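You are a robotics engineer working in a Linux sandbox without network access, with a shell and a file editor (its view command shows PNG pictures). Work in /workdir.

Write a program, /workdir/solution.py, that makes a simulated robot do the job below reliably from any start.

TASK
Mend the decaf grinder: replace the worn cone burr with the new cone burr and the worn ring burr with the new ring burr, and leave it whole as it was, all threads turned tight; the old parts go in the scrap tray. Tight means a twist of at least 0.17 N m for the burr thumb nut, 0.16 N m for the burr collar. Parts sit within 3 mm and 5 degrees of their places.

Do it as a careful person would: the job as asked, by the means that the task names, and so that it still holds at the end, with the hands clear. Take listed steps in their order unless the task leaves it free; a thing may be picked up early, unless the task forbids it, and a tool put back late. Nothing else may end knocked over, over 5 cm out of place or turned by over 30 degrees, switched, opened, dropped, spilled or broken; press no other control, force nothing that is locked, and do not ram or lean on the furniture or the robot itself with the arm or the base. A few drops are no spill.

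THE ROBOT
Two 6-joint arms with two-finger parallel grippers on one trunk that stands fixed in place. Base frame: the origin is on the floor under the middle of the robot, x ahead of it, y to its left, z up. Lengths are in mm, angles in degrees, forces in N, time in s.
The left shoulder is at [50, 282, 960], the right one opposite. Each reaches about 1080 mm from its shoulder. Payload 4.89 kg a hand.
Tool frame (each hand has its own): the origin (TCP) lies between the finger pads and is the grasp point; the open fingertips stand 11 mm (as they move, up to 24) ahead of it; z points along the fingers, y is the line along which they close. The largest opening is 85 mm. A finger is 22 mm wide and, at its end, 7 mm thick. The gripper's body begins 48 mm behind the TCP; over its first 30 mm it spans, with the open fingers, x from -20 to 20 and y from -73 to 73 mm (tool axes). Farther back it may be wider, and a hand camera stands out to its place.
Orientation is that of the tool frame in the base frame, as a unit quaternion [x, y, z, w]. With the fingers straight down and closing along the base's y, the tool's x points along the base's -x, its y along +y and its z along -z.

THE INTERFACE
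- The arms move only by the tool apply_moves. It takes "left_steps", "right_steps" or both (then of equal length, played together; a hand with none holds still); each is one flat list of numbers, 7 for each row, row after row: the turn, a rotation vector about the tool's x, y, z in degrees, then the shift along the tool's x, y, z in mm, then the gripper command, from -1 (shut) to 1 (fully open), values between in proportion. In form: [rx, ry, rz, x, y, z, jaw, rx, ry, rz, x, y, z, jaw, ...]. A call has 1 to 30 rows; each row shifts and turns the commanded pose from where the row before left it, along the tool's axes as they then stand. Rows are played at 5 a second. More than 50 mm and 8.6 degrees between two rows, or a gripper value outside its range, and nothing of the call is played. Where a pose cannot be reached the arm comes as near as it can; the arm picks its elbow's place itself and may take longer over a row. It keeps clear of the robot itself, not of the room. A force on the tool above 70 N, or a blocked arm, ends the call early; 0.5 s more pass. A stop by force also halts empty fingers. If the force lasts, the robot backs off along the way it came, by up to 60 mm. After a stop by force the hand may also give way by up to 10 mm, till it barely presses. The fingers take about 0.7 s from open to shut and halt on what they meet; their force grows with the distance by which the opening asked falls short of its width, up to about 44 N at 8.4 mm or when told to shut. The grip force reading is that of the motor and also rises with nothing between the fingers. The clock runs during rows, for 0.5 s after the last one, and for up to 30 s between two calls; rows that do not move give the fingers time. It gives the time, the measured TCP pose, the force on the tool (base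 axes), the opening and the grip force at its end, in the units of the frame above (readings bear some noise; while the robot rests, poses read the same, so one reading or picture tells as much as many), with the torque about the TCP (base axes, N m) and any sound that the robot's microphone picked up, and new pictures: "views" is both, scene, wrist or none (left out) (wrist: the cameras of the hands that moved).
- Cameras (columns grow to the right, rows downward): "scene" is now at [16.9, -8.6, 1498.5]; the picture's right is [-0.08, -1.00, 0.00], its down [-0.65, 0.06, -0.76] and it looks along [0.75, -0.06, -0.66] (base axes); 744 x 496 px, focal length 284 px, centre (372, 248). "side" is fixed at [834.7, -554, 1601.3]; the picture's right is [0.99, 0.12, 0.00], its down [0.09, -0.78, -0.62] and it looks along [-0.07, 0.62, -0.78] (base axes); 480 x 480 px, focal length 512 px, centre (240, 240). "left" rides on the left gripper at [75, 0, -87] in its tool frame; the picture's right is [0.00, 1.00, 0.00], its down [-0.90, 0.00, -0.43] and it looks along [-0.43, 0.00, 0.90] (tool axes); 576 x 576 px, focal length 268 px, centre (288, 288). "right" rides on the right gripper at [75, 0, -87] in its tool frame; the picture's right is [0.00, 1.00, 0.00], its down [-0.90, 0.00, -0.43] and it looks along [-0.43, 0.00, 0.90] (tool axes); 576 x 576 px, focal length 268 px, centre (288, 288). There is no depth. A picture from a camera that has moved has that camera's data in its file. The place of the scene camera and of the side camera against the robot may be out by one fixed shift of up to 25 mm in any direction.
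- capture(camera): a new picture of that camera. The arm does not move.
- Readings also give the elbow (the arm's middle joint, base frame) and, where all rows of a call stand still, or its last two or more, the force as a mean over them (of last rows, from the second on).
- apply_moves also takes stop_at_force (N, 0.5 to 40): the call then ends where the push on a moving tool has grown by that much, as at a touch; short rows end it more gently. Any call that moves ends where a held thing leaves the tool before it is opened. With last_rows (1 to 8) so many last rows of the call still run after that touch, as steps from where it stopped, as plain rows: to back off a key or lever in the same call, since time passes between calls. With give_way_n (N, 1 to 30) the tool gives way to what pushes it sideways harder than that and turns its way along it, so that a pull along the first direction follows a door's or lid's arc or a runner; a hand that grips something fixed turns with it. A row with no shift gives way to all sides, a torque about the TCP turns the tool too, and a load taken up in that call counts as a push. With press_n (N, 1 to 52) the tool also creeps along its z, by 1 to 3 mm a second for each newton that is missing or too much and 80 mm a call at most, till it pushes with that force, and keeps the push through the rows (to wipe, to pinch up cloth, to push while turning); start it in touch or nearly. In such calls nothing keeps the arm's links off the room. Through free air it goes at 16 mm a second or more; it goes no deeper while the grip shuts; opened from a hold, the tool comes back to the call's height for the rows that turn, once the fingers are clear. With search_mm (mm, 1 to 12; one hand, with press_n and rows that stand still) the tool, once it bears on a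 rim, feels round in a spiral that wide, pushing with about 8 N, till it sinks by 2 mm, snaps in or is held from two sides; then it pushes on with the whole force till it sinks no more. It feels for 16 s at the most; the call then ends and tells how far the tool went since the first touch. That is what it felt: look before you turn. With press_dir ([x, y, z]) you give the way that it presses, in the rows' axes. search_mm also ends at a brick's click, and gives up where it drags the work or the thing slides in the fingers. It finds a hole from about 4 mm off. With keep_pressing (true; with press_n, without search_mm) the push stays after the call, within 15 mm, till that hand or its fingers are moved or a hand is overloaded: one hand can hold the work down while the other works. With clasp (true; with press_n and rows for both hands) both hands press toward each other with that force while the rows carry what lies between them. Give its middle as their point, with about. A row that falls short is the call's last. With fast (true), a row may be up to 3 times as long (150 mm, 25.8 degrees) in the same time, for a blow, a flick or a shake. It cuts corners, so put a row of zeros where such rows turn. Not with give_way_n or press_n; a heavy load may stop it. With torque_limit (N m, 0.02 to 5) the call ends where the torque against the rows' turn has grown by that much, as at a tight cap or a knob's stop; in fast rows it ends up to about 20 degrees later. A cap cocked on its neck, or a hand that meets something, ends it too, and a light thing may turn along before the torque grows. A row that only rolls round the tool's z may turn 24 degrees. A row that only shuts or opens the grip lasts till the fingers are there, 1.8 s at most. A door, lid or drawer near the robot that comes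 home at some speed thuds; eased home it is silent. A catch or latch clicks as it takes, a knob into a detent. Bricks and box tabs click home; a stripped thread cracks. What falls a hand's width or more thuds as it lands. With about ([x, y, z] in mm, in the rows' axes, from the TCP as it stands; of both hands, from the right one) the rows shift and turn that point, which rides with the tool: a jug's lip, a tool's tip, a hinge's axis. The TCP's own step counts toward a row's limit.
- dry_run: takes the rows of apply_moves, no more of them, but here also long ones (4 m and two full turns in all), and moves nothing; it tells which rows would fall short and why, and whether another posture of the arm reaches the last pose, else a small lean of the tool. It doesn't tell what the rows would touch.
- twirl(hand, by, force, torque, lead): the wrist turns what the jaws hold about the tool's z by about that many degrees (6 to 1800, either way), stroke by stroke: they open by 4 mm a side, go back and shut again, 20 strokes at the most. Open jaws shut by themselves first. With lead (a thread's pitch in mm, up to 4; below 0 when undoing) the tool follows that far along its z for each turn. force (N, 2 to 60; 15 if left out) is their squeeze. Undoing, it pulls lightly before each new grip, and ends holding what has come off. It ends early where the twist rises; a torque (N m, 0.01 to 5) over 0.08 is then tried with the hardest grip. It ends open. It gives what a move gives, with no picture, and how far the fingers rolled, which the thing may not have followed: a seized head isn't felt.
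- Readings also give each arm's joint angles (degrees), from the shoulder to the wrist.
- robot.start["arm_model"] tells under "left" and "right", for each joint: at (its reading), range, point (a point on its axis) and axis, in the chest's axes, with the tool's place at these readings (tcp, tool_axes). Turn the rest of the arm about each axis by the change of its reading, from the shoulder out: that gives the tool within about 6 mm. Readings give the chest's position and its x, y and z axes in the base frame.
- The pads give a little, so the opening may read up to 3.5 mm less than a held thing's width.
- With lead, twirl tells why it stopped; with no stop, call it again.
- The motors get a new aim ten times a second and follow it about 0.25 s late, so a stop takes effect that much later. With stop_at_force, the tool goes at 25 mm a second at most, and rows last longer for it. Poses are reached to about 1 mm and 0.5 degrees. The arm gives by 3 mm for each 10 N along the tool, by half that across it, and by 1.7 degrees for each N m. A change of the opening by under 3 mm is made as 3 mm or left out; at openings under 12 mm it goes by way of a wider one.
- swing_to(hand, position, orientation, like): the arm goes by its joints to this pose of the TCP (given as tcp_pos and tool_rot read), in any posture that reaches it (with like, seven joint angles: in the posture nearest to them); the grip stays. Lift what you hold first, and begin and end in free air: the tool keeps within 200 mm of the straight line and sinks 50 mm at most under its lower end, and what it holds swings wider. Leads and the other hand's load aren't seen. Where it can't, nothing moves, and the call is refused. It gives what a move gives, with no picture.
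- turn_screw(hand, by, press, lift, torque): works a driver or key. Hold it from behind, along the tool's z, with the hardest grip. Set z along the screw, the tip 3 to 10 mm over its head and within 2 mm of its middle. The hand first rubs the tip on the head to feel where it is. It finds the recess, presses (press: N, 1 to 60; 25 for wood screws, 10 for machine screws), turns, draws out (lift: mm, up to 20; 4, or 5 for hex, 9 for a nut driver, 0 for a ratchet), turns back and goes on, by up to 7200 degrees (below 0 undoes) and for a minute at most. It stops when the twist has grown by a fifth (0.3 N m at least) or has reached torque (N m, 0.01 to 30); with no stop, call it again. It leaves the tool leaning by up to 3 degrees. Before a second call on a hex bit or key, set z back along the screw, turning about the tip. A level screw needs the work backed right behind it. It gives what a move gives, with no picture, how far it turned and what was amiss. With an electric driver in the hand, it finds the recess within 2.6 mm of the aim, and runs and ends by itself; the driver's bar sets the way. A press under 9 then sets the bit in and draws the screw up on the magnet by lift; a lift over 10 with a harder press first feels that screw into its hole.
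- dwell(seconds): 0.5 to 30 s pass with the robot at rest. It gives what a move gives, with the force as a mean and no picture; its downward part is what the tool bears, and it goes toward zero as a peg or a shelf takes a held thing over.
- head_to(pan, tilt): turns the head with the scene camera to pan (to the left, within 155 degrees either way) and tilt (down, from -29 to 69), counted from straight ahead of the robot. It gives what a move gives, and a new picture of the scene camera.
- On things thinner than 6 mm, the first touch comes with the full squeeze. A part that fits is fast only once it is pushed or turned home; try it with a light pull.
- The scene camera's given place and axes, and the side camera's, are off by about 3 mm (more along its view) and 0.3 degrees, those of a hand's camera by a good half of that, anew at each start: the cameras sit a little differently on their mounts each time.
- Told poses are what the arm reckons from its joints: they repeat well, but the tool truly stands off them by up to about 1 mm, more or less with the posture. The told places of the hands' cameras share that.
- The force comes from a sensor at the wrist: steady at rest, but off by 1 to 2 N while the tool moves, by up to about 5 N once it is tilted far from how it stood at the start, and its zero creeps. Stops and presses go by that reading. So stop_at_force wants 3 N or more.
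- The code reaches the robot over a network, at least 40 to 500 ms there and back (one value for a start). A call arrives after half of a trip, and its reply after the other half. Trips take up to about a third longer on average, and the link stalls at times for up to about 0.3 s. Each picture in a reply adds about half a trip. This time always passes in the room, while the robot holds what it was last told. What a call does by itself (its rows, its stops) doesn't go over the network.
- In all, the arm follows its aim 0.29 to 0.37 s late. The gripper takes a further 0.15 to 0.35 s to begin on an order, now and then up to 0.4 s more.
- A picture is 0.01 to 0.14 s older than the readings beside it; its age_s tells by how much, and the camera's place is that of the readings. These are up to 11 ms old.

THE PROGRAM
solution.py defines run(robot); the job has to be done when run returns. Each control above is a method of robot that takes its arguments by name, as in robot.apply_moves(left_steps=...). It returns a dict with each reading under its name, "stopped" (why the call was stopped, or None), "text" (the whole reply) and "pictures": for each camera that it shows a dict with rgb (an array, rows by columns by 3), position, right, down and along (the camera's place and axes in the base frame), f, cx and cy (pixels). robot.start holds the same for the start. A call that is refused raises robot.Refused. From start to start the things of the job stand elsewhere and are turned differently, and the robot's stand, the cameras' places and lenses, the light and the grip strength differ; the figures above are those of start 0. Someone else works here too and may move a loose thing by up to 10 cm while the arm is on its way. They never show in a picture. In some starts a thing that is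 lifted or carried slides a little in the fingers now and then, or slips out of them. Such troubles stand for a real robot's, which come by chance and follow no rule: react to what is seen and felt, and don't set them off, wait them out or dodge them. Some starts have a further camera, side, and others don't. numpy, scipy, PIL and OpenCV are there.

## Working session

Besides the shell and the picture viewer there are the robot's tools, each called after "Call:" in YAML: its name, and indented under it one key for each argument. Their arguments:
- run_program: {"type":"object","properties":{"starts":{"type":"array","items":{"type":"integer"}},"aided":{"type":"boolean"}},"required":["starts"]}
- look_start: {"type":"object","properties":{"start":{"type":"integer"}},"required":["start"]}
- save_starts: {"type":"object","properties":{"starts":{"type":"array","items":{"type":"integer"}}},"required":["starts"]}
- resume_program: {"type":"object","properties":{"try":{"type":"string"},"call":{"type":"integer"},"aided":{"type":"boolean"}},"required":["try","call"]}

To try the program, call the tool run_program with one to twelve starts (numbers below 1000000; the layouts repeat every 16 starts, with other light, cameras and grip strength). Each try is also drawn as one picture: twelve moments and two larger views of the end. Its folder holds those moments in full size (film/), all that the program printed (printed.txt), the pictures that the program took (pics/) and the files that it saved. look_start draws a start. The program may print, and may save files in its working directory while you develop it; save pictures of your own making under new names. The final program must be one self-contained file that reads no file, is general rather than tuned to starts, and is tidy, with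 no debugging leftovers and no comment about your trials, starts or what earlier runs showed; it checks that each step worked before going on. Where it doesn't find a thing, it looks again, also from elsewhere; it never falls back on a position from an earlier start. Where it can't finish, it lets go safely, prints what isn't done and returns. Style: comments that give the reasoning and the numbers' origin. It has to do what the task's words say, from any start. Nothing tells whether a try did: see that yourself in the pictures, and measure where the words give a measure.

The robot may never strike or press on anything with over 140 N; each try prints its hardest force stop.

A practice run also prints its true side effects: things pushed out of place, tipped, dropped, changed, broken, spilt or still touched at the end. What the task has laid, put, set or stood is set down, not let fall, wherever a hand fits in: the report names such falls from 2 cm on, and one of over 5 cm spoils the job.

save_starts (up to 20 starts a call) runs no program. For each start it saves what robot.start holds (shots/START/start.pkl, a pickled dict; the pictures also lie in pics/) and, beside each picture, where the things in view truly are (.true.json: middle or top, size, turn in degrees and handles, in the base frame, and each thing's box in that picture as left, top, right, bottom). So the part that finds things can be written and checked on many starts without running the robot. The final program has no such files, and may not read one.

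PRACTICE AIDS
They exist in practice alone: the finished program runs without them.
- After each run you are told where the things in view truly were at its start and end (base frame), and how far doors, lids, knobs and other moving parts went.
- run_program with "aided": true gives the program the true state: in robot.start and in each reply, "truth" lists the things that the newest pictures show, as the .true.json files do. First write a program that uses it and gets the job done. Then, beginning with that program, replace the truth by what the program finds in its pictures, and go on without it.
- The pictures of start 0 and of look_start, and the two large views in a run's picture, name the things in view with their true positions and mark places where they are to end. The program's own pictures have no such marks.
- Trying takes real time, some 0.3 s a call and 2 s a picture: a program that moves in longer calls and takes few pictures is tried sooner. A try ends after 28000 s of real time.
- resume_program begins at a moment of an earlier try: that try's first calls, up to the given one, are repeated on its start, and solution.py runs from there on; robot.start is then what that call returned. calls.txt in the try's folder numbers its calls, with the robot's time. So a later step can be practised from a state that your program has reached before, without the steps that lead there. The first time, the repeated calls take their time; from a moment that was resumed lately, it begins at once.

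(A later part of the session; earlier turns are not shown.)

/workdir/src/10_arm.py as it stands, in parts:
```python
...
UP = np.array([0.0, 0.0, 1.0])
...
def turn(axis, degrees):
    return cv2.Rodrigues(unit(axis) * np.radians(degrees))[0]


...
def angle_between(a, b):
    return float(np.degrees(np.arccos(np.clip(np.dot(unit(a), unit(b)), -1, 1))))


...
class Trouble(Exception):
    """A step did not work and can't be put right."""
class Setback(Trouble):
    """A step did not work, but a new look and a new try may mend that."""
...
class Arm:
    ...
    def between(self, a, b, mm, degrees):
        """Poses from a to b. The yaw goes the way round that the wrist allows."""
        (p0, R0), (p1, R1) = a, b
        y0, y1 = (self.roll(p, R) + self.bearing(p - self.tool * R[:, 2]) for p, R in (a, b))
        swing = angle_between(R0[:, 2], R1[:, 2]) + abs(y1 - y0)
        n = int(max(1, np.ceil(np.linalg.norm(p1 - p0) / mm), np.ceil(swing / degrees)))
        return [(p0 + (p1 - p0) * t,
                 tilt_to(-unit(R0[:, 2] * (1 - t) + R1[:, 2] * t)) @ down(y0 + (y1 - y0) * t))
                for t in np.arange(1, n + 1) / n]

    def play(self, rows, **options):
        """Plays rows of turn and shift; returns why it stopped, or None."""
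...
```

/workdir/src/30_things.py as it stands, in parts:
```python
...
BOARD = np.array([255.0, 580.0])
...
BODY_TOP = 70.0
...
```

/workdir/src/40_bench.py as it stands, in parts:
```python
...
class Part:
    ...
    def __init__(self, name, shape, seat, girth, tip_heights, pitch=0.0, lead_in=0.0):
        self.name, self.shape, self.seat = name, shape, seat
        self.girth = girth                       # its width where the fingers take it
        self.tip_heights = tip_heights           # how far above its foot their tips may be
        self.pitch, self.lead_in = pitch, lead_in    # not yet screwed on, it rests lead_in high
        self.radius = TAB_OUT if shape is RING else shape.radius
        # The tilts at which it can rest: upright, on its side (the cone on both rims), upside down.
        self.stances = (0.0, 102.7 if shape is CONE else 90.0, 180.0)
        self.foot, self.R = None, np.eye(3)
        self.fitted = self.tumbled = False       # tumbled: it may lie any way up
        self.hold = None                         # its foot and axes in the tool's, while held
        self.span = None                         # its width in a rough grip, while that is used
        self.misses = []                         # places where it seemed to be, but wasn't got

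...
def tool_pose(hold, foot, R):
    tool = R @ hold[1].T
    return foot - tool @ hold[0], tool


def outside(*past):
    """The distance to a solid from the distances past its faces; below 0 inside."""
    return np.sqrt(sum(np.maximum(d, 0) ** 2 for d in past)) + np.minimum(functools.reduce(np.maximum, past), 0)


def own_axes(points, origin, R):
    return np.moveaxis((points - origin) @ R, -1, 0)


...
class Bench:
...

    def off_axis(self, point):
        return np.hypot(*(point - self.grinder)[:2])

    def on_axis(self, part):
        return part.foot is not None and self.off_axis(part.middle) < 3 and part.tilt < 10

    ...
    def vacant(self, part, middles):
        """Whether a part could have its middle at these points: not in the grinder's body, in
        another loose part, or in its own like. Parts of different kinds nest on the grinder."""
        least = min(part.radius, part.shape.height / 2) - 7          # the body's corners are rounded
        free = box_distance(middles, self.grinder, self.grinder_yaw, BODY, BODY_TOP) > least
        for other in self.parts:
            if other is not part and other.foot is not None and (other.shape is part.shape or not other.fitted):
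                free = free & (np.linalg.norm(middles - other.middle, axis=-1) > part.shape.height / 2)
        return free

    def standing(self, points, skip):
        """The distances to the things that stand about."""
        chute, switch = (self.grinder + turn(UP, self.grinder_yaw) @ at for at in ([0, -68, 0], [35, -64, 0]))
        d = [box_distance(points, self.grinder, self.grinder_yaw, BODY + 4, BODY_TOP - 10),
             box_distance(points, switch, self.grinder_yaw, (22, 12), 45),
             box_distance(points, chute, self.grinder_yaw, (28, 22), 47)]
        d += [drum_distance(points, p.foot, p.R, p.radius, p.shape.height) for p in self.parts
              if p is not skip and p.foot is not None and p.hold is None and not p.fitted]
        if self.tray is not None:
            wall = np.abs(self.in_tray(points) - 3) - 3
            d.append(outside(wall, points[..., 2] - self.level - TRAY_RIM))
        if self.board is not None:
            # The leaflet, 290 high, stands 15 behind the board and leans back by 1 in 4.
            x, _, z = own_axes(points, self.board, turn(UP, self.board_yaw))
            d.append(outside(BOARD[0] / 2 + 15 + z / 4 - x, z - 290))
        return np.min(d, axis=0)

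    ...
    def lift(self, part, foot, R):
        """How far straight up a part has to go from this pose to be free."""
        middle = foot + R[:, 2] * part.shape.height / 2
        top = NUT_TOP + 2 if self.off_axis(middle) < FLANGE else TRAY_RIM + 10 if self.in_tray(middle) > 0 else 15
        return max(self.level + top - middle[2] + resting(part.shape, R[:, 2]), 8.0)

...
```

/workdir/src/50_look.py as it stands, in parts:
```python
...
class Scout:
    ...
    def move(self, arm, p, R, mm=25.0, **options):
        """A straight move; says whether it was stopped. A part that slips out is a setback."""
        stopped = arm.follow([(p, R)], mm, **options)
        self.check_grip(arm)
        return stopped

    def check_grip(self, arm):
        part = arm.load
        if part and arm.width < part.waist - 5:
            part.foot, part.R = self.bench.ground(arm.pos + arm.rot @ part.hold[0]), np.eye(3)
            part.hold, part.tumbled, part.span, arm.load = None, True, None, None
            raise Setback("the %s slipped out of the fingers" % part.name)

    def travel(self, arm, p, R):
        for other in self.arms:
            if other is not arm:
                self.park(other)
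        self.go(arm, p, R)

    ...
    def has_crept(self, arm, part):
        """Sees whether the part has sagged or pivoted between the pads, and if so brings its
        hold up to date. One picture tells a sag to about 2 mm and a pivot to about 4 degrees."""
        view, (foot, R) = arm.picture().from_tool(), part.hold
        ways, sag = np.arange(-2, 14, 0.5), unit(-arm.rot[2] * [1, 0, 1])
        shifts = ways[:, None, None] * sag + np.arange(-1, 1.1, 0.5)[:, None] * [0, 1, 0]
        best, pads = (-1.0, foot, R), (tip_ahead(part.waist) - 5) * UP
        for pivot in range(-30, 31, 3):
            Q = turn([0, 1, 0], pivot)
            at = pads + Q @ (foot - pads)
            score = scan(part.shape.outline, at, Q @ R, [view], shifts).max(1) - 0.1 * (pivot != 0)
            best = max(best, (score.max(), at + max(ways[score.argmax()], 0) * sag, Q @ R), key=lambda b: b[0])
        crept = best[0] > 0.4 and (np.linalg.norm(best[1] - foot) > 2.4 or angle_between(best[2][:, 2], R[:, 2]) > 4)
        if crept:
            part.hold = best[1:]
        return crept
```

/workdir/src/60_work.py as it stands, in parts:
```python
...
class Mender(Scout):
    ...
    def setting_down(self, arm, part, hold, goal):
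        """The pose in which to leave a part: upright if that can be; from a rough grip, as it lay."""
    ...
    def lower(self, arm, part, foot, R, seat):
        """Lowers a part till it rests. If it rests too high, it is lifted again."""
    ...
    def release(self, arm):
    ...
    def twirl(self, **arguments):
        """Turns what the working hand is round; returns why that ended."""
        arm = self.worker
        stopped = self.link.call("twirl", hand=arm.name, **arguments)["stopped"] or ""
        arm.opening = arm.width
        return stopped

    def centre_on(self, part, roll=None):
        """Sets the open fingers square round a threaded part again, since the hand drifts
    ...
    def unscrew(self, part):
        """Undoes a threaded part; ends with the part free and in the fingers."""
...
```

```bash
cd /workdir; cat src/60_work.py src/90_run.py; cat dev/hooks.py dev/x4.py dev/lg.sh
```

```text
# ---------------------------------------------------------------- the work

# Twists in N m. The task asks for 0.16 and 0.17; a reading may be 0.03 out.
TIGHT, BARELY_TIGHT = 0.26, 0.21


class Mender(Scout):
    """Takes parts off, sets them down and fits them."""

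    def locate(self, part):
        """Brings a part's place up to date, and notes when it sits on its seat."""
        bench = self.bench
        if part.fitted:
            return
        if part.tumbled or not bench.on_axis(part):
            self.search(part)
            if not bench.on_axis(part):
                return
        for yaw in (0, 70, -70):
            rise, score = self.gauge(part, self.look(self.worker, part.middle, 45, yaw))
            if score > 0.4 and rise < part.lead_in + 2.5:
                part.foot, part.R = bench.grinder + (part.seat + rise) * UP, turn(UP, bench.grinder_yaw)
                part.fitted, part.tumbled = True, False
                return
        part.tumbled = True
        self.search(part)

    def has_arrived(self, part, goal):
        bench = self.bench
        low = part.middle[2] < bench.level + part.radius + 10
        return {"seat": part.fitted, "tray": low and bench.in_tray(part.middle) > part.radius / 2,
                "board": low and part.tilt < 5 and bench.in_tray(part.middle) < 0}[goal]

    def spots(self, part, goal):
        return self.bench.spots(part, goal, self.arms if goal == "relay" else [self.worker])

    def plan(self, part, goal, relays):
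        """The next stop, and the arm, hold and last pose that get the part there. Where no hand
        can both take it and bring it to its goal without much leaning, it goes by way of the
        board; each such trip can also turn a part that has fallen over by a quarter turn."""
        bench, part.span = self.bench, None
        takers = [self.worker] if part.fitted else self.arms
        bringers = [self.worker] if goal == "seat" else takers
        direct, way = np.inf, None
        for stance in part.stances if goal == "tray" and part.tilt > 50 else (0,):
            direct, way = min((direct, way), bench.taking(bringers, part, self.spots(part, goal), stance,
                                                          25 if goal == "seat" else 40), key=lambda w: w[0])
        if direct < 30 + 30 * relays or goal == "board" and way:
            return (goal, *way)
        for stance in (0,) if way else part.stances:
            cost, other_way = bench.taking(takers, part, self.spots(part, "relay"), stance, STEEPEST)
            if other_way and cost + 15 <= direct:
                return ("relay", *other_way)
        if way:
            return (goal, *way)
        nip = None if part.fitted else bench.nipping(takers, part)
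        if nip is None:
            part.misses.append(part.middle)
            raise Setback("there is no way to take the %s" % part.name)
        arm, hold, part.span = nip
        return "relay", arm, hold, self.setting_down(arm, part, hold, "relay")

    def setting_down(self, arm, part, hold, goal):
        """The pose in which to leave a part: upright if that can be; from a rough grip, as it lay."""
        stances = part.stances[:1] if goal == "seat" else part.stances
        for stance in sorted(stances, key=lambda s: abs(s - part.tilt) if part.span else s):
            pose = self.bench.placing(arm, part, hold, self.spots(part, goal), stance)[1]
            if pose:
                return pose
        raise Setback("the %s can't be set down as it is held" % part.name)

    def pick(self, arm, part, hold):
        bench = self.bench
        p, tool = tool_pose(hold, part.foot, part.R)
        back = part.backing(hold) * tool[:, 2]
        self.travel(arm, p - back, tool)
        arm.jaws(part.opening)
        view = bench.past_grinder([arm.picture()], part.foot[2])[0]
        if not part.fitted and np.mean([view.shows(q) for q in part.skin(part.foot, part.R)]) > 0.7:
            foot, score = best_shift(part.shape.outline, part.foot, part.R, [view], 6, 0.3)
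            if score < 0.4 or np.linalg.norm(foot - part.foot) > 4:
                part.misses.append(part.middle)
                raise Setback("the %s is no longer where it was" % part.name)
            p, part.foot = p + foot - part.foot, foot
        arm.settle(p - back, tool, 0.6)
        blocked = self.move(arm, p, tool, 4, stop_at_force=6)
        if not blocked and part.fitted and part.pitch:
            self.unscrew(part)
        if blocked or not (10 if part.span else part.waist - 3) < arm.jaws(0) < part.widest + 3:
            arm.jaws(part.opening)
            self.move(arm, arm.pos - back, arm.rot)
            part.fitted = False
            part.misses.append(part.middle)
            raise Setback("the fingers did not close on the %s" % part.name)
        # The pads square it up midway between them; along them it stays where it was.
        part.hold = ((part.foot - arm.pos) @ arm.rot * [1, 0, 1] + hold[0] * [0, 1, 0], hold[1])
        part.fitted, part.misses, part.span, arm.load = False, [], part.span and arm.width, part
        if self.move(arm, arm.pos + bench.lift(part, part.foot, part.R) * UP, arm.rot, 4, stop_at_force=25):
            raise Setback("the %s does not come free" % part.name)

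    def put(self, arm, part, goal):
        bench = self.bench
        for _ in range(5):
            pose = self.setting_down(arm, part, part.hold, goal)
            p, tool = tool_pose(part.hold, *pose)
            self.travel(arm, p + bench.lift(part, *pose) * UP, tool)
            if not part.span and self.has_crept(arm, part):
                continue
            if self.lower(arm, part, *pose, seat=goal == "seat"):
                self.release(arm)
                if goal == "seat":
                    part.foot, part.R = pose
                return
            if goal == "seat":
                part.tumbled = True
                break
            bench.strays.append(pose[0])
        raise Setback("the %s would not go down on to its place" % part.name)

    def lower(self, arm, part, foot, R, seat):
        """Lowers a part till it rests. If it rests too high, it is lifted again."""
        p, tool = tool_pose(part.hold, foot, R)
        above = p + self.bench.lift(part, foot, R) * UP
        arm.settle(above, tool, 0.4 if seat else 1.0)
        touched = self.move(arm, p - 10 * UP, tool, 2, stop_at_force=4)
        if seat and touched and arm.pos[2] > p[2] + 2.5:
            self.feel_in(arm, part, p)
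        # An unseen sag makes it rest up to 4 mm early. A part that has missed or jams rests earlier,
        # and a nut that is the wrong way up slides down the shaft.
        if touched and -5 < arm.pos[2] - p[2] < (4.5 if seat else 6):
            return True
        self.move(arm, np.array([*arm.pos[:2], above[2] + 5]), tool, 5)
        return False

    def feel_in(self, arm, part, home):
        """Feels for the way on to the seat. What bears on a rim is moved round in a spiral;
        a ring whose tabs then still ride on the holder's wall is turned to and fro."""
        axis = -UP @ arm.rot
        for degrees in (0, 4, -8, 12, -16, 8, 0) if part.shape is RING else (0,):
            if arm.pos[2] < home[2] + 2.5:
                break
            if degrees:
                arm.play([[*(axis * np.sign(degrees)), 0, 0, 0]] * abs(degrees), about=part.hold[0].tolist(),
                         press_n=5, press_dir=axis.tolist(), torque_limit=0.15)
            else:
                arm.play([[0] * 6] * 3, press_n=8, press_dir=axis.tolist(), search_mm=4)
            self.check_grip(arm)

    def release(self, arm):
        part, hold = arm.load, arm.load.hold
        part.foot, part.R = arm.pos + arm.rot @ hold[0], arm.rot @ hold[1]
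        part.hold, arm.load = None, None
        part.tumbled = part.tumbled or part.tilt > 20 or part.span is not None
        arm.jaws(part.opening)
        self.move(arm, arm.pos - part.backing(hold) * arm.rot[:, 2], arm.rot, 10)
        part.span = None

    def empty_hands(self):
        """Sets down whatever is held, on free board if it can."""
        for arm in self.arms:
            for _ in range(2):
                try:
                    if arm.load:
                        self.put(arm, arm.load, "board")
                except Setback as why:
                    print("while setting down:", why)
            if arm.load:
                arm.load.tumbled = True
                arm.follow([(arm.pos - (arm.pos[2] - self.bench.level) * UP, arm.rot)], 3, stop_at_force=4)
                self.release(arm)

    def deliver(self, part, goal):
        """Brings a part to its "seat", into the "tray" or on to the "board", and sees it there."""
        relays = 0
        for _ in range(20):
            try:
                if goal == "tray":
                    self.check_tray()
                if self.bench.on_axis(part):
                    self.check_grinder()
                elif goal == "seat":
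                    self.check_grinder(closely=part.shape is RING)
                self.locate(part)
                if self.has_arrived(part, goal):
                    return
                for _ in range(3):
                    stop, arm, hold, pose = self.plan(part, goal, relays)
                    if stop in ("seat", "tray") or self.is_bare(part, pose[0]):
                        break
                self.pick(arm, part, hold)
                self.put(arm, part, stop)
                relays += stop == "relay"
            except Setback as why:
                print("trying again:", why)
                self.empty_hands()
        raise Trouble("the %s could not be brought to the %s" % (part.name, goal))

    def scrap(self, part):
        """Takes a worn burr to the tray. One that is off the grinder but lost need not hold up the rest."""
        try:
            self.deliver(part, "tray")
        except Trouble as why:
            if part.fitted or self.bench.on_axis(part):
                raise
            print("left till the end:", why)

    def twirl(self, **arguments):
        """Turns what the working hand is round; returns why that ended."""
        arm = self.worker
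        stopped = self.link.call("twirl", hand=arm.name, **arguments)["stopped"] or ""
        arm.opening = arm.width
        return stopped

    def centre_on(self, part, roll=None):
        """Sets the open fingers square round a threaded part again, since the hand drifts
        a little with each stroke. Returns how far the part stands above its seat."""
        arm, bench = self.worker, self.bench
        arm.jaws(part.opening)
        rise, score = self.gauge(part, arm.picture())
        if score < 0.35:
            self.move(arm, arm.pos + (part.shape.height + 10) * UP, arm.rot, 5)
            part.fitted = False
            raise Setback("the %s is not to be seen on its thread" % part.name)
        part.foot = bench.grinder + (part.seat + rise) * UP
        p = part.foot + (part.tip_heights[0] + tip_ahead(part.waist)) * UP
        R = down(yaw_of(arm.rot) if roll is None else arm.bearing(p) + roll)
        arm.follow([(p, R)])
        arm.settle(p, R, 0.5)
        return rise

    def unscrew(self, part):
        """Undoes a threaded part; ends with the part free and in the fingers."""
        arm, rise, effort = self.worker, part.foot[2] - self.bench.level - part.seat, {"force": 25}
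        for _ in range(12):
            above = arm.pos[2] - part.foot[2]
            if "come off" in self.twirl(by=-1800, lead=-part.pitch, **effort):
                part.foot = np.array([*self.bench.grinder[:2], arm.pos[2] - above])
                return
            before, rise = rise, self.centre_on(part)
            effort = {"force": 25} if rise > before + part.pitch / 2 else {"force": 45, "torque": 1.0}
        raise Trouble("the %s does not come off" % part.name)

    def start_thread(self, part):
        """Half a turn under a light push makes the thread take."""
        arm = self.worker
        self.centre_on(part, 90)
        arm.jaws(part.waist - 10)
        arm.play([[0] * 6] * 3, press_n=5)
        arm.play([[0, 0, 20, 0, 0, 0]] * 9, press_n=5, torque_limit=0.15)

    def run_down(self, part):
        """Spins a part down its thread till it is about a millimetre above its seat, or binds."""
        self.start_thread(part)
        rise = self.centre_on(part)
        for _ in range(10):
            if rise < 1.3:
                return
            way = min(rise - 0.9, 5 * part.pitch)
            bound = "torque" in self.twirl(by=360 * way / part.pitch, force=25, lead=part.pitch, torque=0.1)
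            before, rise = rise, self.centre_on(part)
            if bound:
                return
            if rise > max(before - part.pitch / 2, part.lead_in - 2):
                self.start_thread(part)
                rise = self.centre_on(part)

    def nip_up(self, part):
        """Turns a part home in small steps, reading the twist at rest after each; says whether
        it is tight. The twist rises over the last 20 to 30 degrees. The pads ride over the
        nut's knurl on the way, so it is the most of all readings that counts."""
        arm, most = self.worker, 0.0
        for _ in range(8):
            self.centre_on(part, 50)
            zero = np.mean([self.link.call("dwell", seconds=0.5) and arm.twist for _ in range(3)])
            arm.jaws(0)
            turned = twist = 0.0
            while turned < 100:
                step = 8 if turned and twist < 0.12 else 3
                arm.play([[0, 0, step, 0, 0, 0]])
                before, twist, turned = twist, arm.twist - zero, turned + step
                most = max(most, min(before, twist))
                if most >= TIGHT:
                    return True
        return most >= BARELY_TIGHT

    def tighten(self, part):
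        """Screws a part down; says whether it came tight on its seat."""
        arm = self.worker
        p = part.foot + (part.tip_heights[0] + tip_ahead(part.waist)) * UP
        R = down(arm.bearing(p) + 90)
        self.travel(arm, p + (part.shape.height + 5) * UP, R)
        arm.jaws(part.opening)
        arm.settle(p + (part.shape.height + 5) * UP, R, 0.6)
        if self.move(arm, p, R, 4, stop_at_force=6):
            raise Setback("the fingers do not go round the %s" % part.name)
        self.run_down(part)
        tight = self.nip_up(part)
        rise = self.centre_on(part)
        self.move(arm, arm.pos + (part.shape.height + 5) * UP, arm.rot, 10)
        return tight and rise < 2.0

    def screw_on(self, part):
        """Fits a threaded part. One that binds before it is down is taken off and started afresh."""
        for _ in range(3):
            self.deliver(part, "seat")
            try:
                if self.tighten(part):
                    return
            except Setback as why:
                print("trying again:", why)
            self.deliver(part, "board")
        raise Trouble("the %s does not go tight on its seat" % part.name)

def run(robot):
    # Girths are the parts' widths where they are taken. The lowest tip height keeps the
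    # fingers off what is under the part; higher ones are for a leaning hand.
    collar = Part("collar", COLLAR, COLLAR_SEAT, 60.0, (10, 13, 16, 19), pitch=2.0, lead_in=6.0)
    nut = Part("nut", NUT, NUT_SEAT, 25.2, (3, 5, 7, 9, 11), pitch=1.25, lead_in=7.5)
    worn_ring, new_ring = (Part(age + " ring burr", RING, BURR_SEAT, 45.8, (9, 12, 14, 16)) for age in ("worn", "new"))
    worn_cone, new_cone = (Part(age + " cone burr", CONE, BURR_SEAT, 18.6, (18,)) for age in ("worn", "new"))
    for part in (collar, worn_ring, nut, worn_cone):
        part.fitted = True
    mender = Mender(robot, [collar, worn_ring, nut, worn_cone, new_cone, new_ring])

    def find_things():
        views = mender.survey()
        for part in (new_ring, new_cone):
            mender.search(part, views)

    steps = [("find the grinder and the new burrs", find_things),
             ("take the collar off", lambda: mender.deliver(collar, "board")),
             ("take the worn ring burr out", lambda: mender.scrap(worn_ring)),
             ("take the nut off", lambda: mender.deliver(nut, "board")),
             ("take the worn cone burr out", lambda: mender.scrap(worn_cone)),
             ("fit the new cone burr", lambda: mender.deliver(new_cone, "seat")),
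             ("screw the nut tight", lambda: mender.screw_on(nut)),
             ("fit the new ring burr", lambda: mender.deliver(new_ring, "seat")),
             ("screw the collar tight", lambda: mender.screw_on(collar)),
             ("have the worn ring burr in the tray", lambda: mender.deliver(worn_ring, "tray")),
             ("have the worn cone burr in the tray", lambda: mender.deliver(worn_cone, "tray"))]
    try:
        while steps:
            steps[0][1]()
            print("done:", steps.pop(0)[0])
    except (Trouble, robot.Refused) as why:
        print("stopping:", why)
        print("not done:", "; ".join(name for name, _ in steps))
    try:
        if mender.bench.grinder is not None:
            mender.empty_hands()
            for arm in mender.arms:
                mender.park(arm)
    except (Trouble, robot.Refused) as why:
        print("the hands could not be drawn back:", why)


# ======== dev hooks
import pickle, time as _time, os, sys, traceback
np.set_printoptions(precision=1, suppress=True, linewidth=200)
_S = dict(n=0, truth={}, pics=0, link=None)
_print = print
def log(*a):
    L = _S['link']
    with open('log.txt', 'a') as f: _print(f"[{_S['n']} t{L.reading['time'] if L else 0:.0f}]", *a, file=f)
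def print(*a):
    log('##', *a)
    if a[0] not in ('done:', 'trying again:') and _S.setdefault('k', 0) < 1: _S['k'] += 1; _print(_S['n'], str(' '.join(map(str, a)))[:90])
_call = Link.call
def call(self, control, **k):
    _S['link'] = self
    r = _call(self, control, **k); _S['n'] += 1
    for t in r.get('truth') or []: _S['truth'][t['name']] = t
    if control == 'apply_moves' and sys._getframe(2).f_code.co_name == 'nip_up': _S.setdefault('tw', []).append(r[('left' if 'left_steps' in k else 'right') + '_torque'][2])
    if _S['n'] > 1500: raise RuntimeError('too long')
    extra = ' | '.join(l for l in r['text'].split('\n') if not l.startswith(('left_', 'right_', 'chest', 'head', 'time', 'stopped', 'left j', 'right j')) and control != 'capture')
    if r['stopped'] or extra:
        h = k.get('hand') or ('left' if 'left_steps' in k else 'right')
        log('   ', control, {a: b for a, b in k.items() if a not in ('left_steps', 'right_steps', 'hand', 'press_dir', 'about')}, r[h + '_tcp_pos'], 'F', r[h + '_ft_force'], 'T', r[h + '_torque'][2], 'w', r[h + '_grip_width'], '|', (r['stopped'] or '')[:70], '|', extra[:150])
    return r
Link.call = call
_NAMES = {'collar': 'burr collar', 'nut': 'burr thumb nut'}
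def true_of(part):
    t = _S['truth'].get(_NAMES.get(part.name, part.name))
    return f"true {t['centre']} y{t['yaw']} t{t.get('tilt')}" if t else ''
def wrap_(owner, name, after):
    f = owner[name] if isinstance(owner, dict) else getattr(owner, name)
    def g(*a, **k):
        r = f(*a, **k); s = after(r, *a, **k)
        if s: log(name, s)
        return r
    if isinstance(owner, dict): owner[name] = g
    else: setattr(owner, name, g)
G = globals()
def caller(): return sys._getframe(3).f_code.co_name
_pic = Arm.picture
def picture(self):
    v = _pic(self); p = self.link.reading['pictures'][self.name]
    pickle.dump(dict({k: p[k] for k in ('position', 'right', 'down', 'along', 'f', 'cx', 'cy')}, jpg=cv2.imencode('.png', np.asarray(p['rgb']))[1], hand=self.name, tcp=self.pos, R=self.rot, width=self.width, error=self.camera.error.copy(), truth=self.link.reading.get('truth'), hold=self.load and self.load.hold, load=self.load and self.load.name), open(f"v{_S['n']}.pkl", 'wb'))
    return v
Arm.picture = picture
def yw(R): return round(float(np.degrees(np.arctan2(R[1, 0], R[0, 0]))), 1)
def hold_s(h): return f"{h[0]} pivot {np.degrees(np.arctan2(h[1][0, 2], -h[1][2, 2])):.1f}"
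wrap_(G, 'find_grinder', lambda r, v: f"{r[0]} {r[1]:.2f}")
wrap_(G, 'calibrate', lambda r, o, f, v: f"{r[0]} {r[1]:.2f} {v[0].camera.error[:3]}")
wrap_(G, 'find_tabs', lambda r, *a: f"{yw(r[0])} x{r[1]:.1f}")
wrap_(G, 'best_turn', lambda r, o, f, *a: caller() == 'check_tray' and f"tray {r[0] - f} {r[1]:.1f} {r[2]:.2f}")
wrap_(Scout, 'measure_yaw', lambda r, s, *a: f"{s.bench.grinder_yaw:.1f} board {s.bench.board} {s.bench.board_yaw:.1f} tray {s.bench.tray} {s.bench.tray_yaw:.1f} worker {s.worker.name}")
_bs = best_shift; _SC = []
def best_shift(*a):
    r = _bs(*a)
    c = sys._getframe(1).f_code.co_name
    if c == 'inspect': _SC.append(round(r[1], 2))
    elif c != 'calibrate': log('shift', c, r[0] - a[1], round(r[1], 2))
    return r
def _sc():
    s = sorted(_SC)[::-1][:3]; _SC.clear(); return s
wrap_(Scout, 'inspect', lambda r, s, p, n: f"{p.name} near {n} {r[0]:.2f} {_sc()} " + (f"{r[1] + r[2][:, 2] * p.shape.height / 2} tilt {angle_between(r[2][:, 2], UP):.0f} {true_of(p)}" if r[0] > 0.5 else ''))
wrap_(Scout, 'candidates', lambda r, s, p, *a: f"{p.name} {np.round(r).tolist()} {true_of(p)}")
wrap_(Mender, 'nip_up', lambda r, s, p: f"{p.name} {r} twists {_S.pop('tw', None)}")
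wrap_(Scout, 'is_bare', lambda r, s, p, spot: f"{spot} {r}")
wrap_(Scout, 'gauge', lambda r, s, p, v: f"{p.name} {r[0]:.2f} q {r[1]:.2f} {true_of(p)}")
wrap_(Scout, 'has_crept', lambda r, s, a, p: f"{p.name} {r} {hold_s(p.hold)} mid {a.pos + a.rot @ (p.hold[0] + p.hold[1][:, 2] * p.shape.height / 2)} {true_of(p)}")
wrap_(Mender, 'plan', lambda r, s, p, g, n: f"{p.name} -> {r[0]} by {r[1].name} span {p.span} {hold_s(r[2])} to {r[3][0]} tilt {angle_between(r[3][1][:, 2], UP):.0f}")
wrap_(Mender, 'pick', lambda r, s, a, p, h: f"{p.name} w {a.width} {hold_s(p.hold)}")
wrap_(Mender, 'lower', lambda r, s, a, p, f, R, seat: f"{p.name} {r} at {f} off {a.pos + a.rot @ p.hold[0] - f}")
_RESUME = None
#EXTRA
def checkpoint(name):
    f = getattr(Mender, name)
    def g(self, part, *a):
        if sys._getframe(1).f_code.co_name == '<lambda>':
            key = (name, part.name, *a)
            if _RESUME and not _S.get('resumed'):
                st = pickle.load(open(_RESUME, 'rb'))
                if st['key'] != key: return
                _S['resumed'] = True; _S['n'] = st['n']
                for p, d in zip(self.bench.parts, st['parts']): p.__dict__.update(d)
                self.bench.__dict__.update(st['bench'])
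                for arm, (e, o, pk) in zip(self.arms, st['arms']): arm.camera.error, arm.opening, arm.parked = e, o, pk
                self.worker = self.arms[st['worker']]
            log('=====', *key)
            pickle.dump(dict(key=key, n=_S['n'], parts=[{k: getattr(p, k) for k in ('foot', 'R', 'fitted', 'tumbled')} for p in self.bench.parts], bench={k: v for k, v in self.bench.__dict__.items() if k != 'parts'}, arms=[(x.camera.error, x.opening, x.parked) for x in self.arms], worker=self.arms.index(self.worker)), open(f"state{_S['n']}.pkl", 'wb'))
        return f(self, part, *a)
    setattr(Mender, name, g)
checkpoint('deliver'); checkpoint('screw_on'); checkpoint('scrap')
_run = run
def run(robot):
    if _RESUME:
        Scout.survey = lambda s: None
        _search = Scout.search
        Scout.search = lambda s, *a: _search(s, *a) if _S.get('resumed') else None
    t = _time.time()
    try: _run(robot)
    except Exception: log(traceback.format_exc()); _print('CRASH', traceback.format_exc()[-200:])
    log('END real', round(_time.time() - t), 'cpu', round(_time.process_time()))
# emulated slip-out: the jaws open at a random row of the carry
_put = Mender.put; _play = Arm.play
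def play(self, rows, **o):
    k = _S.get('at_row')
    if k is not None and self.load and not o:
        if k < len(rows):
            _S['at_row'] = None; part = self.load
            steps = [float(v) for i, row in enumerate(rows[:min(k + 5, 30)]) for v in (*row, -1.0 if i < k else min(1.0, (part.waist + 12) / 42.5 - 1))]
            self.link.call('apply_moves', **{self.name + '_steps': steps})
            _play(self, [[0, 0, 0, 0, 0, -10]] * 3); self.jaws(0); self.link.call('dwell', seconds=2); self.link.call('capture', camera=self.name)
            log('DROP', part.name, 'hand', self.pos, true_of(part))
            return 'slip'
        _S['at_row'] = k - len(rows)
    return _play(self, rows, **o)
Arm.play = play
def put(self, arm, part, goal):
    rng = _S.setdefault('rng', np.random.default_rng(int(abs(self.bench.grinder[1]) * 1000)))
    which = _S.setdefault('which', set(rng.choice(8, 2, replace=False).tolist()))
    order = [('collar', 'board'), ('worn ring burr', 'tray'), ('nut', 'board'), ('worn cone burr', 'tray'), ('new cone burr', 'seat'), ('nut', 'seat'), ('new ring burr', 'seat'), ('collar', 'seat')]
    k = order.index((part.name, goal)) if (part.name, goal) in order else -1
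    if k in which:
        which.discard(k); _S['at_row'] = int(rng.integers(1, 6) if k < 4 else rng.integers(2, 11))
    try: return _put(self, arm, part, goal)
    finally: _S['at_row'] = None
Mender.put = put
#!/bin/bash
# lg.sh run from to : compact log
awk -v a=${2:-0} -v b=${3:-9999} '{n=substr($1,2)+0; if(n>=a&&n<=b) print}' /workdir/runs/$1/log.txt | sed "s/apply_moves/mv/; s/stopped in row [0-9]* ([a-z]* hand): the force on the tool changed.*/touch/; s/'//g; s/stop_at_force: /saf/; s/fingers rolled/rolled/; s/  */ /g; s/the twist at the wrist rose to the torque asked for/TIGHT/" | cut -c1-${W:-190}
```

```bash
cd /workdir; cp -r src backup/src_020; python - <<'PY'
import re
def sub(f, a, b):
    s=open(f).read(); assert s.count(a)==1,(f,a,s.count(a)); open(f,'w').write(s.replace(a,b))
# 1
sub('src/10_arm.py','''        swing = angle_between(R0[:, 2], R1[:, 2]) + abs(y1 - y0)
''','''        # The tool's z goes along a chord, so it swings fastest midway; far from upright, it also rolls.
        swing = 2.4 * np.degrees(np.tan(np.radians(angle_between(R0[:, 2], R1[:, 2])) / 2)) + abs(y1 - y0)
''')
# 2, 3
sub('src/40_bench.py','''        self.fitted = self.tumbled = False       # tumbled: it may lie any way up
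''','''        self.fitted = False                      # it is on its seat, or on the way down its thread
        self.engaged = False                     # its thread has taken
        self.tumbled = False                     # it may lie any way up
        self.fallen = False                      # it was dropped, and has not been set down since
''')
sub('src/50_look.py','''            part.hold, part.tumbled, part.span, arm.load = None, True, None, None
''','''            part.hold = part.span = arm.load = None
            part.tumbled = part.fallen = True
''')
sub('src/60_work.py','''        bench = self.bench
        low = part.middle[2]''','''        """A burr that has fallen into its place is still set down properly, if it can be taken."""
        bench = self.bench
        if part.fallen and not part.pitch and not part.misses:
            return False
        low = part.middle[2]''')
sub('src/60_work.py','''[view], 6, 0.3)
            if score < 0.4 or np.linalg.norm(foot - part.foot) > 4:''','''[view], 3, 0.3)
            if score < 0.4:''')
sub('src/60_work.py','''        if not blocked and part.fitted and part.pitch:
            self.unscrew(part)''','''        if part.engaged and not blocked:
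            self.unscrew(part)''')
sub('src/60_work.py','''        if self.move(arm, arm.pos + bench.lift(part, part.foot, part.R) * UP, arm.rot, 4, stop_at_force=25):
            raise Setback("the %s does not come free" % part.name)
''','''        p = arm.pos
        if self.move(arm, p + bench.lift(part, part.foot, part.R) * UP, tool, 4, stop_at_force=25):
            self.move(arm, p, tool, 2, stop_at_force=30)
            self.release(arm)
            part.engaged = part.pitch > 0 and bench.on_axis(part)
            raise Setback("the %s does not come free" % part.name)
''')
sub('src/60_work.py','''        for _ in range(5):
            pose = self.setting_down(arm, part, part.hold, goal)
            p, tool = tool_pose(part.hold, *pose)
            self.travel(arm, p + bench.lift(part, *pose) * UP, tool)
            if not part.span and self.has_crept(arm, part):
                continue
            if self.lower(arm, part, *pose, seat=goal == "seat"):
                self.release(arm)
''','''        for attempt in range(5):
            pose = self.setting_down(arm, part, part.hold, goal)
            p, tool = tool_pose(part.hold, *pose)
            self.travel(arm, p + bench.lift(part, *pose) * UP, tool)
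            if self.has_crept(arm, part):
                continue
            # An unseen sag makes a part rest up to 4 mm early. At a seat, more means that it has
            # missed or jams, and a nut that is the wrong way up slides down the shaft. Elsewhere
            # something may lie under it, but hardly at one spot after another.
            limits = (-5, 4.5) if goal == "seat" else (-20, 6 + 4 * attempt)
            if self.lower(arm, part, *pose, limits, seat=goal == "seat"):
                self.release(arm)
                part.fallen = False
''')
sub('src/60_work.py','''    def lower(self, arm, part, foot, R, seat):
        """Lowers a part till it rests. If it rests too high, it is lifted again."""''','''    def lower(self, arm, part, foot, R, limits, seat):
        """Lowers a part till it rests; lifts it again unless that is within limits of the right height."""''')
sub('src/60_work.py','''p - 10 * UP, tool, 2, stop_at_force=4)''','''p + (limits[0] - 5) * UP, tool, 2, stop_at_force=4)''')
sub('src/60_work.py','''        # An unseen sag makes it rest up to 4 mm early. A part that has missed or jams rests earlier,
        # and a nut that is the wrong way up slides down the shaft.
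        if touched and -5 < arm.pos[2] - p[2] < (4.5 if seat else 6):''','''        if touched and limits[0] < arm.pos[2] - p[2] < limits[1]:''')
sub('src/60_work.py','''        arm, rise, effort = self.worker, part.foot[2] - self.bench.level - part.seat, {"force": 25}
        for _ in range(12):
            above = arm.pos[2] - part.foot[2]
            if "come off" in self.twirl(by=-1800, lead=-part.pitch, **effort):
                part.foot = np.array([*self.bench.grinder[:2], arm.pos[2] - above])
                return
            before, rise = rise, self.centre_on(part)
            effort = {"force": 25} if rise > before + part.pitch / 2 else {"force": 45, "torque": 1.0}
        raise Trouble("the %s does not come off" % part.name)
''','''        arm, rise, effort = self.worker, part.foot[2] - self.bench.level - part.seat, {"force": 25}
        stalls = 0
        while stalls < 3:
            above = arm.pos[2] - part.foot[2]
            if "come off" in self.twirl(by=-1800, lead=-part.pitch, **effort):
                part.foot, part.engaged = np.array([*self.bench.grinder[:2], arm.pos[2] - above]), False
                return
            before, rise = rise, self.centre_on(part)
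            if rise > before + part.pitch / 2:
                effort = {"force": 25}
            elif rise > part.lead_in - 1:         # off the thread already, but cocked on it
                part.engaged = False
                return
            else:
                effort, stalls = {"force": 45, "torque": 1.0}, stalls + 1
        self.move(arm, arm.pos + (part.shape.height + 10) * UP, arm.rot, 5)
        raise Trouble("the %s does not come off" % part.name)
''')
sub('src/60_work.py','''        arm.play([[0, 0, 20, 0, 0, 0]] * 9, press_n=5, torque_limit=0.15)
''','''        arm.play([[0, 0, 20, 0, 0, 0]] * 9, press_n=5, torque_limit=0.15)
        part.engaged = True
''')
sub('src/90_run.py','''        part.fitted = True
''','''        part.fitted, part.engaged = True, part.pitch > 0
''')
# 6
sub('src/50_look.py','''        hold up to date. One picture tells a sag to about 2 mm and a pivot to about 4 degrees."""
''','''        hold up to date. One picture tells a sag to about 2 mm and a pivot to about 4 degrees,
        but only while the part's top faces the camera."""
        if part.span or angle_between(part.hold[1][:, 2], -UP) > 30:
            return False
''')
# 7
sub('src/40_bench.py','''        """Whether a part could have its middle at these points: not in the grinder's body, in
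        another loose part, or in its own like. Parts of different kinds nest on the grinder."""''','''        """Whether a part could have its middle at these points: not in the grinder's body, the leaflet,
        another loose part, or its own like. Parts of different kinds nest on the grinder."""''')
sub('src/40_bench.py','''BODY, BODY_TOP) > least
''','''BODY, BODY_TOP) > least
        free = free & (self.to_leaflet(middles) > 0)
''')
sub('src/40_bench.py','''        if self.board is not None:
            # The leaflet, 290 high, stands 15 behind the board and leans back by 1 in 4.
            x, _, z = own_axes(points, self.board, turn(UP, self.board_yaw))
            d.append(outside(BOARD[0] / 2 + 15 + z / 4 - x, z - 290))
''','''        if self.board is not None:
            d.append(self.to_leaflet(points))
''')
sub('src/40_bench.py','''    def off_axis(self, point):''','''    def to_leaflet(self, points):
        """The leaflet, 290 high, stands 15 behind the board and leans back by 1 in 4."""
        x, _, z = own_axes(points, self.board, turn(UP, self.board_yaw))
        return outside(BOARD[0] / 2 + 15 + z / 4 - x, z - 290)

    def off_axis(self, point):''')
PY
grep -n "ways_to_lie" src/* dev/*.py; cat dev/t24.py; cat dev/lib.py; ls runs | tail -30
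```

```text
src/50_look.py:208:    def ways_to_lie(self, part, near, wide):
src/50_look.py:238:        for axes, support in self.ways_to_lie(part, near, part.radius + 15):
src/50_look.py:268:            for axes, support in self.ways_to_lie(part, place, half + 12):
from lib import *
for run in ('018_start17','018_start30','018_start22','018_start24','018_start31'):
    L=open(f'/workdir/runs/{run}/log.txt').read(); d=int(re.findall(r'\[(\d+) t\d+\] ## trying again: the (?:.*?) slipped',L)[-1])
    name=re.findall(r'again: the (.*?) slipped',L)[-1]
    n,near=[(int(k),p) for k,p in re.findall(r'\[(\d+) t\d+\] inspect .*? near \[(.*?)\]',L) if int(k)>d][-1 if '31' in run else 0]
    sn=max(int(re.findall(r'state(\d+)',f)[0]) for f in glob.glob(f'/workdir/runs/{run}/state*'))
    m=scout(run,sn,0); part=[p for p in m.bench.parts if p.name==name][0]; part.fitted=False; part.tumbled=True
    N=vnums(run); i=N.index(n); vs=[V(run,k) for k in N[i-2:i+1]]; it=iter(vs); m.look=lambda *a:next(it)
    s,f,R,_=m.inspect(part,np.array(near.split(),float))
    if f is None: print(run,None); continue
    part.foot,part.R=f,R; print(run,name,round(s,2),part.middle,round(part.tilt),end=' ')
    if s>0.55:
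        try: r=m.plan(part,'board' if name in('nut','collar') else 'seat',0); print(r[0],r[1].name,part.span)
        except Trouble as e: print(e)
    else: print()
import sys,glob,pickle,copy,functools
sys.path.insert(0,'/workdir/dev')
import numpy as np, cv2
from scipy.spatial.transform import Rotation
from scipy import ndimage
from data import load
for f in sorted(glob.glob('/workdir/src/[1-8]*.py')): exec(compile(open(f).read(),f,'exec'))
def mk(p,cam): return View(p,cam,p['tcp'],p['R'],p.get('width',85))
def views(s):
    V,T=load(s); cams={h:HandCamera() for h in ('left','right')}
    return {k:mk(p,cams[p['hand']]) for k,p in V.items()},T
def overlay(v,pts,centre,r=50,sc=5,gamma=0.7):
    u,w=np.round(v.project(np.array(centre,float))).astype(int)
    im=cv2.copyMakeBorder(v.rgb,300,300,300,300,cv2.BORDER_CONSTANT)[w+300-r:w+300+r,u+300-r:u+300+r]
    im=np.clip(255*(im/max(np.percentile(im,99.5),1))**gamma,0,255).astype(np.uint8)
    im=cv2.resize(im,None,fx=float(sc),fy=float(sc),interpolation=cv2.INTER_CUBIC)
    if pts is not None and len(pts):
        for q in (v.project(pts)-[u-r,w-r]+0.5)*sc-0.5: cv2.circle(im,(int(round(q[0])),int(round(q[1]))),1,(0,255,0),-1)
    return im
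def sheet(ims,cols,out='/tmp/a.png'):
    H=max(i.shape[0] for i in ims);W=max(i.shape[1] for i in ims)
    ims=[cv2.copyMakeBorder(i,0,H-i.shape[0],0,W-i.shape[1],cv2.BORDER_CONSTANT) for i in ims]
    while len(ims)%cols: ims.append(ims[0]*0)
    cv2.imwrite(out,np.vstack([np.hstack(ims[i:i+cols]) for i in range(0,len(ims),cols)])[...,::-1])
def world(o,foot,R,v):
    p,t=o(R.T@(v.eye-foot)); return foot+p@R.T
np.set_printoptions(precision=2,suppress=True,linewidth=160)
import itertools,re,time
def V(run,n):
    p=pickle.load(open((glob.glob(f'/workdir/runs/{run}/v{n}.pkl') or glob.glob(f'/workdir/runs/{run}_*/v{n}.pkl'))[0],'rb')); p['rgb']=cv2.imdecode(p['jpg'],1)
    cam=HandCamera(); cam.error=p['error']; v=View(p,cam,p['tcp'],p['R'],p['width']); v.raw=p
    return v
def vnums(run): return sorted(int(re.findall(r'v(\d+)\.pkl',f)[0]) for f in glob.glob(f'/workdir/runs/{run}/v*.pkl'))
def mkparts():
    src=open('/workdir/src/90_run.py').read(); body=src[src.index('    collar = Part'):src.index('    mender = ')]
    d=dict(globals()); exec('if 1:\n'+body,d)
    return [d[k] for k in 'collar worn_ring nut worn_cone new_cone new_ring'.split()]
def scout(run=None,n=None,start=0):
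    class R: pass
    R.start=pickle.load(open(f'/workdir/shots/{start}/start.pkl','rb'))
    m=Mender(R,mkparts())
    if run:
        st=pickle.load(open(f'/workdir/runs/{run}/state{n}.pkl','rb'))
        for p,d in zip(m.bench.parts,st['parts']): p.__dict__.update(d)
        m.bench.__dict__.update(st['bench']); m.worker=m.arms[st['worker']]
    return m
018_start24
018_start25
018_start27
018_start30
018_start31
019_start32
019_start33
019_start34
019_start35
019_start36
019_start37
019_start38
019_start39
019_start40
019_start41
019_start42
019_start43
020_start44
020_start45
020_start46
020_start47
020_start48
020_start49
020_start50
020_start51
020_start52
020_start53
020_start54
020_start55
021_start54
```

```bash
cd /workdir; grep -n "=====\|DROP\|##\|twirl\|gauge" runs/020_start54/log.txt | tail -60 | cut -c1-220
```

```text
12:[74 t185] ## done: find the grinder and the new burrs
13:[74 t185] ===== deliver collar board
18:[89 t282]     twirl {'by': -1800, 'lead': -2.0, 'force': 25} [811.8, -26.7, 883.5] F [0.5, -0.6, -0.2] T -0.01 w 73.9 |  | fingers rolled: -870.0 | strokes: 6
19:[91 t283] gauge collar 5.68 q 0.80 true [812.0, -27.0, 874.0] y76.0 t0
20:[98 t324]     twirl {'by': -1800, 'lead': -2.0, 'force': 25} [812.7, -27.2, 890.9] F [0.1, -0.2, -1.0] T 0.0 w 60.0 | it has come off its thread and is still held | fingers rolled: -360.0 | strokes: 3
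22:[105 t334] DROP collar hand [812.4 -27.1 965.2] true [812.0, -27.0, 875.0] y76.0 t0
23:[105 t334] ## trying again: the collar slipped out of the fingers
27:[120 t396] gauge collar 5.79 q 0.83 true [812.0, -27.0, 875.0] y76.0 t0
30:[129 t422]     twirl {'by': -1800, 'lead': -2.0, 'force': 25} [813.9, -26.1, 885.0] F [-0.1, 0.1, 0.2] T -0.01 w 73.9 | it turns too hard, or the strokes slip, at about 1.25 N m | fingers rolled: -18.0 | strokes: 2
31:[131 t423] gauge collar 5.63 q 0.76 true [811.0, -28.0, 875.0] y78.0 t0
32:[134 t441]     twirl {'by': -1800, 'lead': -2.0, 'force': 45, 'torque': 1.0} [812.4, -25.1, 885.6] F [0.4, -0.5, -0.7] T -0.02 w 74.5 | the twist at the wrist rose to the torque asked for | fingers rolled: -26.0 | str
33:[136 t442] gauge collar 5.70 q 0.80 true [811.0, -28.0, 875.0] y79.0 t0
34:[139 t459]     twirl {'by': -1800, 'lead': -2.0, 'force': 45, 'torque': 1.0} [811.1, -25.1, 884.6] F [-0.1, 0.3, 0.2] T -0.02 w 73.1 | the twist at the wrist rose to the torque asked for | fingers rolled: -18.0 | stro
35:[141 t460] gauge collar 5.16 q 0.75 true [811.0, -29.0, 875.0] y86.0 t0
36:[143 t476]     twirl {'by': -1800, 'lead': -2.0, 'force': 45, 'torque': 1.0} [811.3, -28.0, 885.1] F [-0.1, 0.3, -0.3] T -0.01 w 73.1 | the twist at the wrist rose to the torque asked for | fingers rolled: -11.0 | str
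37:[145 t478] gauge collar 5.95 q 0.70 true [812.0, -29.0, 875.0] y87.0 t0
38:[147 t492]     twirl {'by': -1800, 'lead': -2.0, 'force': 45, 'torque': 1.0} [811.6, -29.3, 885.0] F [-0.1, 0.1, -0.1] T -0.03 w 73.7 | the twist at the wrist rose to the torque asked for | fingers rolled: -5.0 | stro
39:[149 t493] gauge collar 5.50 q 0.54 true [811.0, -29.0, 875.0] y89.0 t0
40:[152 t511]     twirl {'by': -1800, 'lead': -2.0, 'force': 45, 'torque': 1.0} [812.6, -29.4, 885.8] F [-0.1, 0.1, -0.6] T -0.01 w 73.7 | the twist at the wrist rose to the torque asked for | fingers rolled: -18.0 | str
41:[154 t512] gauge collar 7.79 q 0.42 true [811.0, -29.0, 875.0] y90.0 t0
42:[161 t552]     twirl {'by': -1800, 'lead': -2.0, 'force': 25} [812.1, -31.5, 887.9] F [0.1, 0.0, -0.1] T -0.01 w 73.7 | it turns too hard, or the strokes slip, at about 1.29 N m | fingers rolled: -43.0 | strokes: 3
43:[163 t553] gauge collar 4.15 q 0.43 true [810.0, -30.0, 875.0] y95.0 t0
44:[170 t575]     twirl {'by': -1800, 'lead': -2.0, 'force': 45, 'torque': 1.0} [812.6, -30.5, 883.7] F [0.3, -0.3, -0.1] T -0.01 w 73.9 | the twist at the wrist rose to the torque asked for | fingers rolled: -12.0 | str
45:[172 t576] gauge collar 1.99 q 0.39 true [810.0, -30.0, 875.0] y98.0 t0
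46:[174 t590]     twirl {'by': -1800, 'lead': -2.0, 'force': 45, 'torque': 1.0} [812.9, -30.9, 881.8] F [0.4, 0.1, -0.7] T -0.01 w 73.7 | the twist at the wrist rose to the torque asked for | fingers rolled: -5.0 | strok
47:[176 t592] gauge collar 4.28 q 0.39 true [809.0, -31.0, 875.0] y101.0 t0
48:[178 t608]     twirl {'by': -1800, 'lead': -2.0, 'force': 25} [814.3, -31.3, 884.1] F [0.1, -0.3, -0.3] T -0.01 w 72.8 | it turns too hard, or the strokes slip, at about 1.28 N m | fingers rolled: -11.0 | strokes: 2
49:[180 t609] gauge collar 3.45 q 0.36 true [809.0, -31.0, 875.0] y107.0 t0
50:[186 t629]     twirl {'by': -1800, 'lead': -2.0, 'force': 45, 'torque': 1.0} [813.6, -30.0, 884.5] F [0.1, 0.3, 0.0] T -0.02 w 73.9 | the twist at the wrist rose to the torque asked for | fingers rolled: -10.0 | strok
51:[188 t630] gauge collar -0.98 q 0.36 true [809.0, -33.0, 875.0] y115.0 t0
52:[193 t649]     twirl {'by': -1800, 'lead': -2.0, 'force': 45, 'torque': 1.0} [816.2, -30.2, 879.6] F [0.1, 0.1, -0.1] T -0.01 w 73.1 | the twist at the wrist rose to the torque asked for | fingers rolled: -11.0 | stro
53:[195 t650] gauge collar 2.07 q 0.42 true [808.0, -35.0, 875.0] y126.0 t0
54:[196 t652] ## stopping: the collar does not come off
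55:[196 t652] ## not done: take the collar off; take the worn ring burr out; take the nut off; take the worn cone burr out; fit the new cone burr; screw the nut tight; fit the new ring burr; screw the collar tight; have 
```

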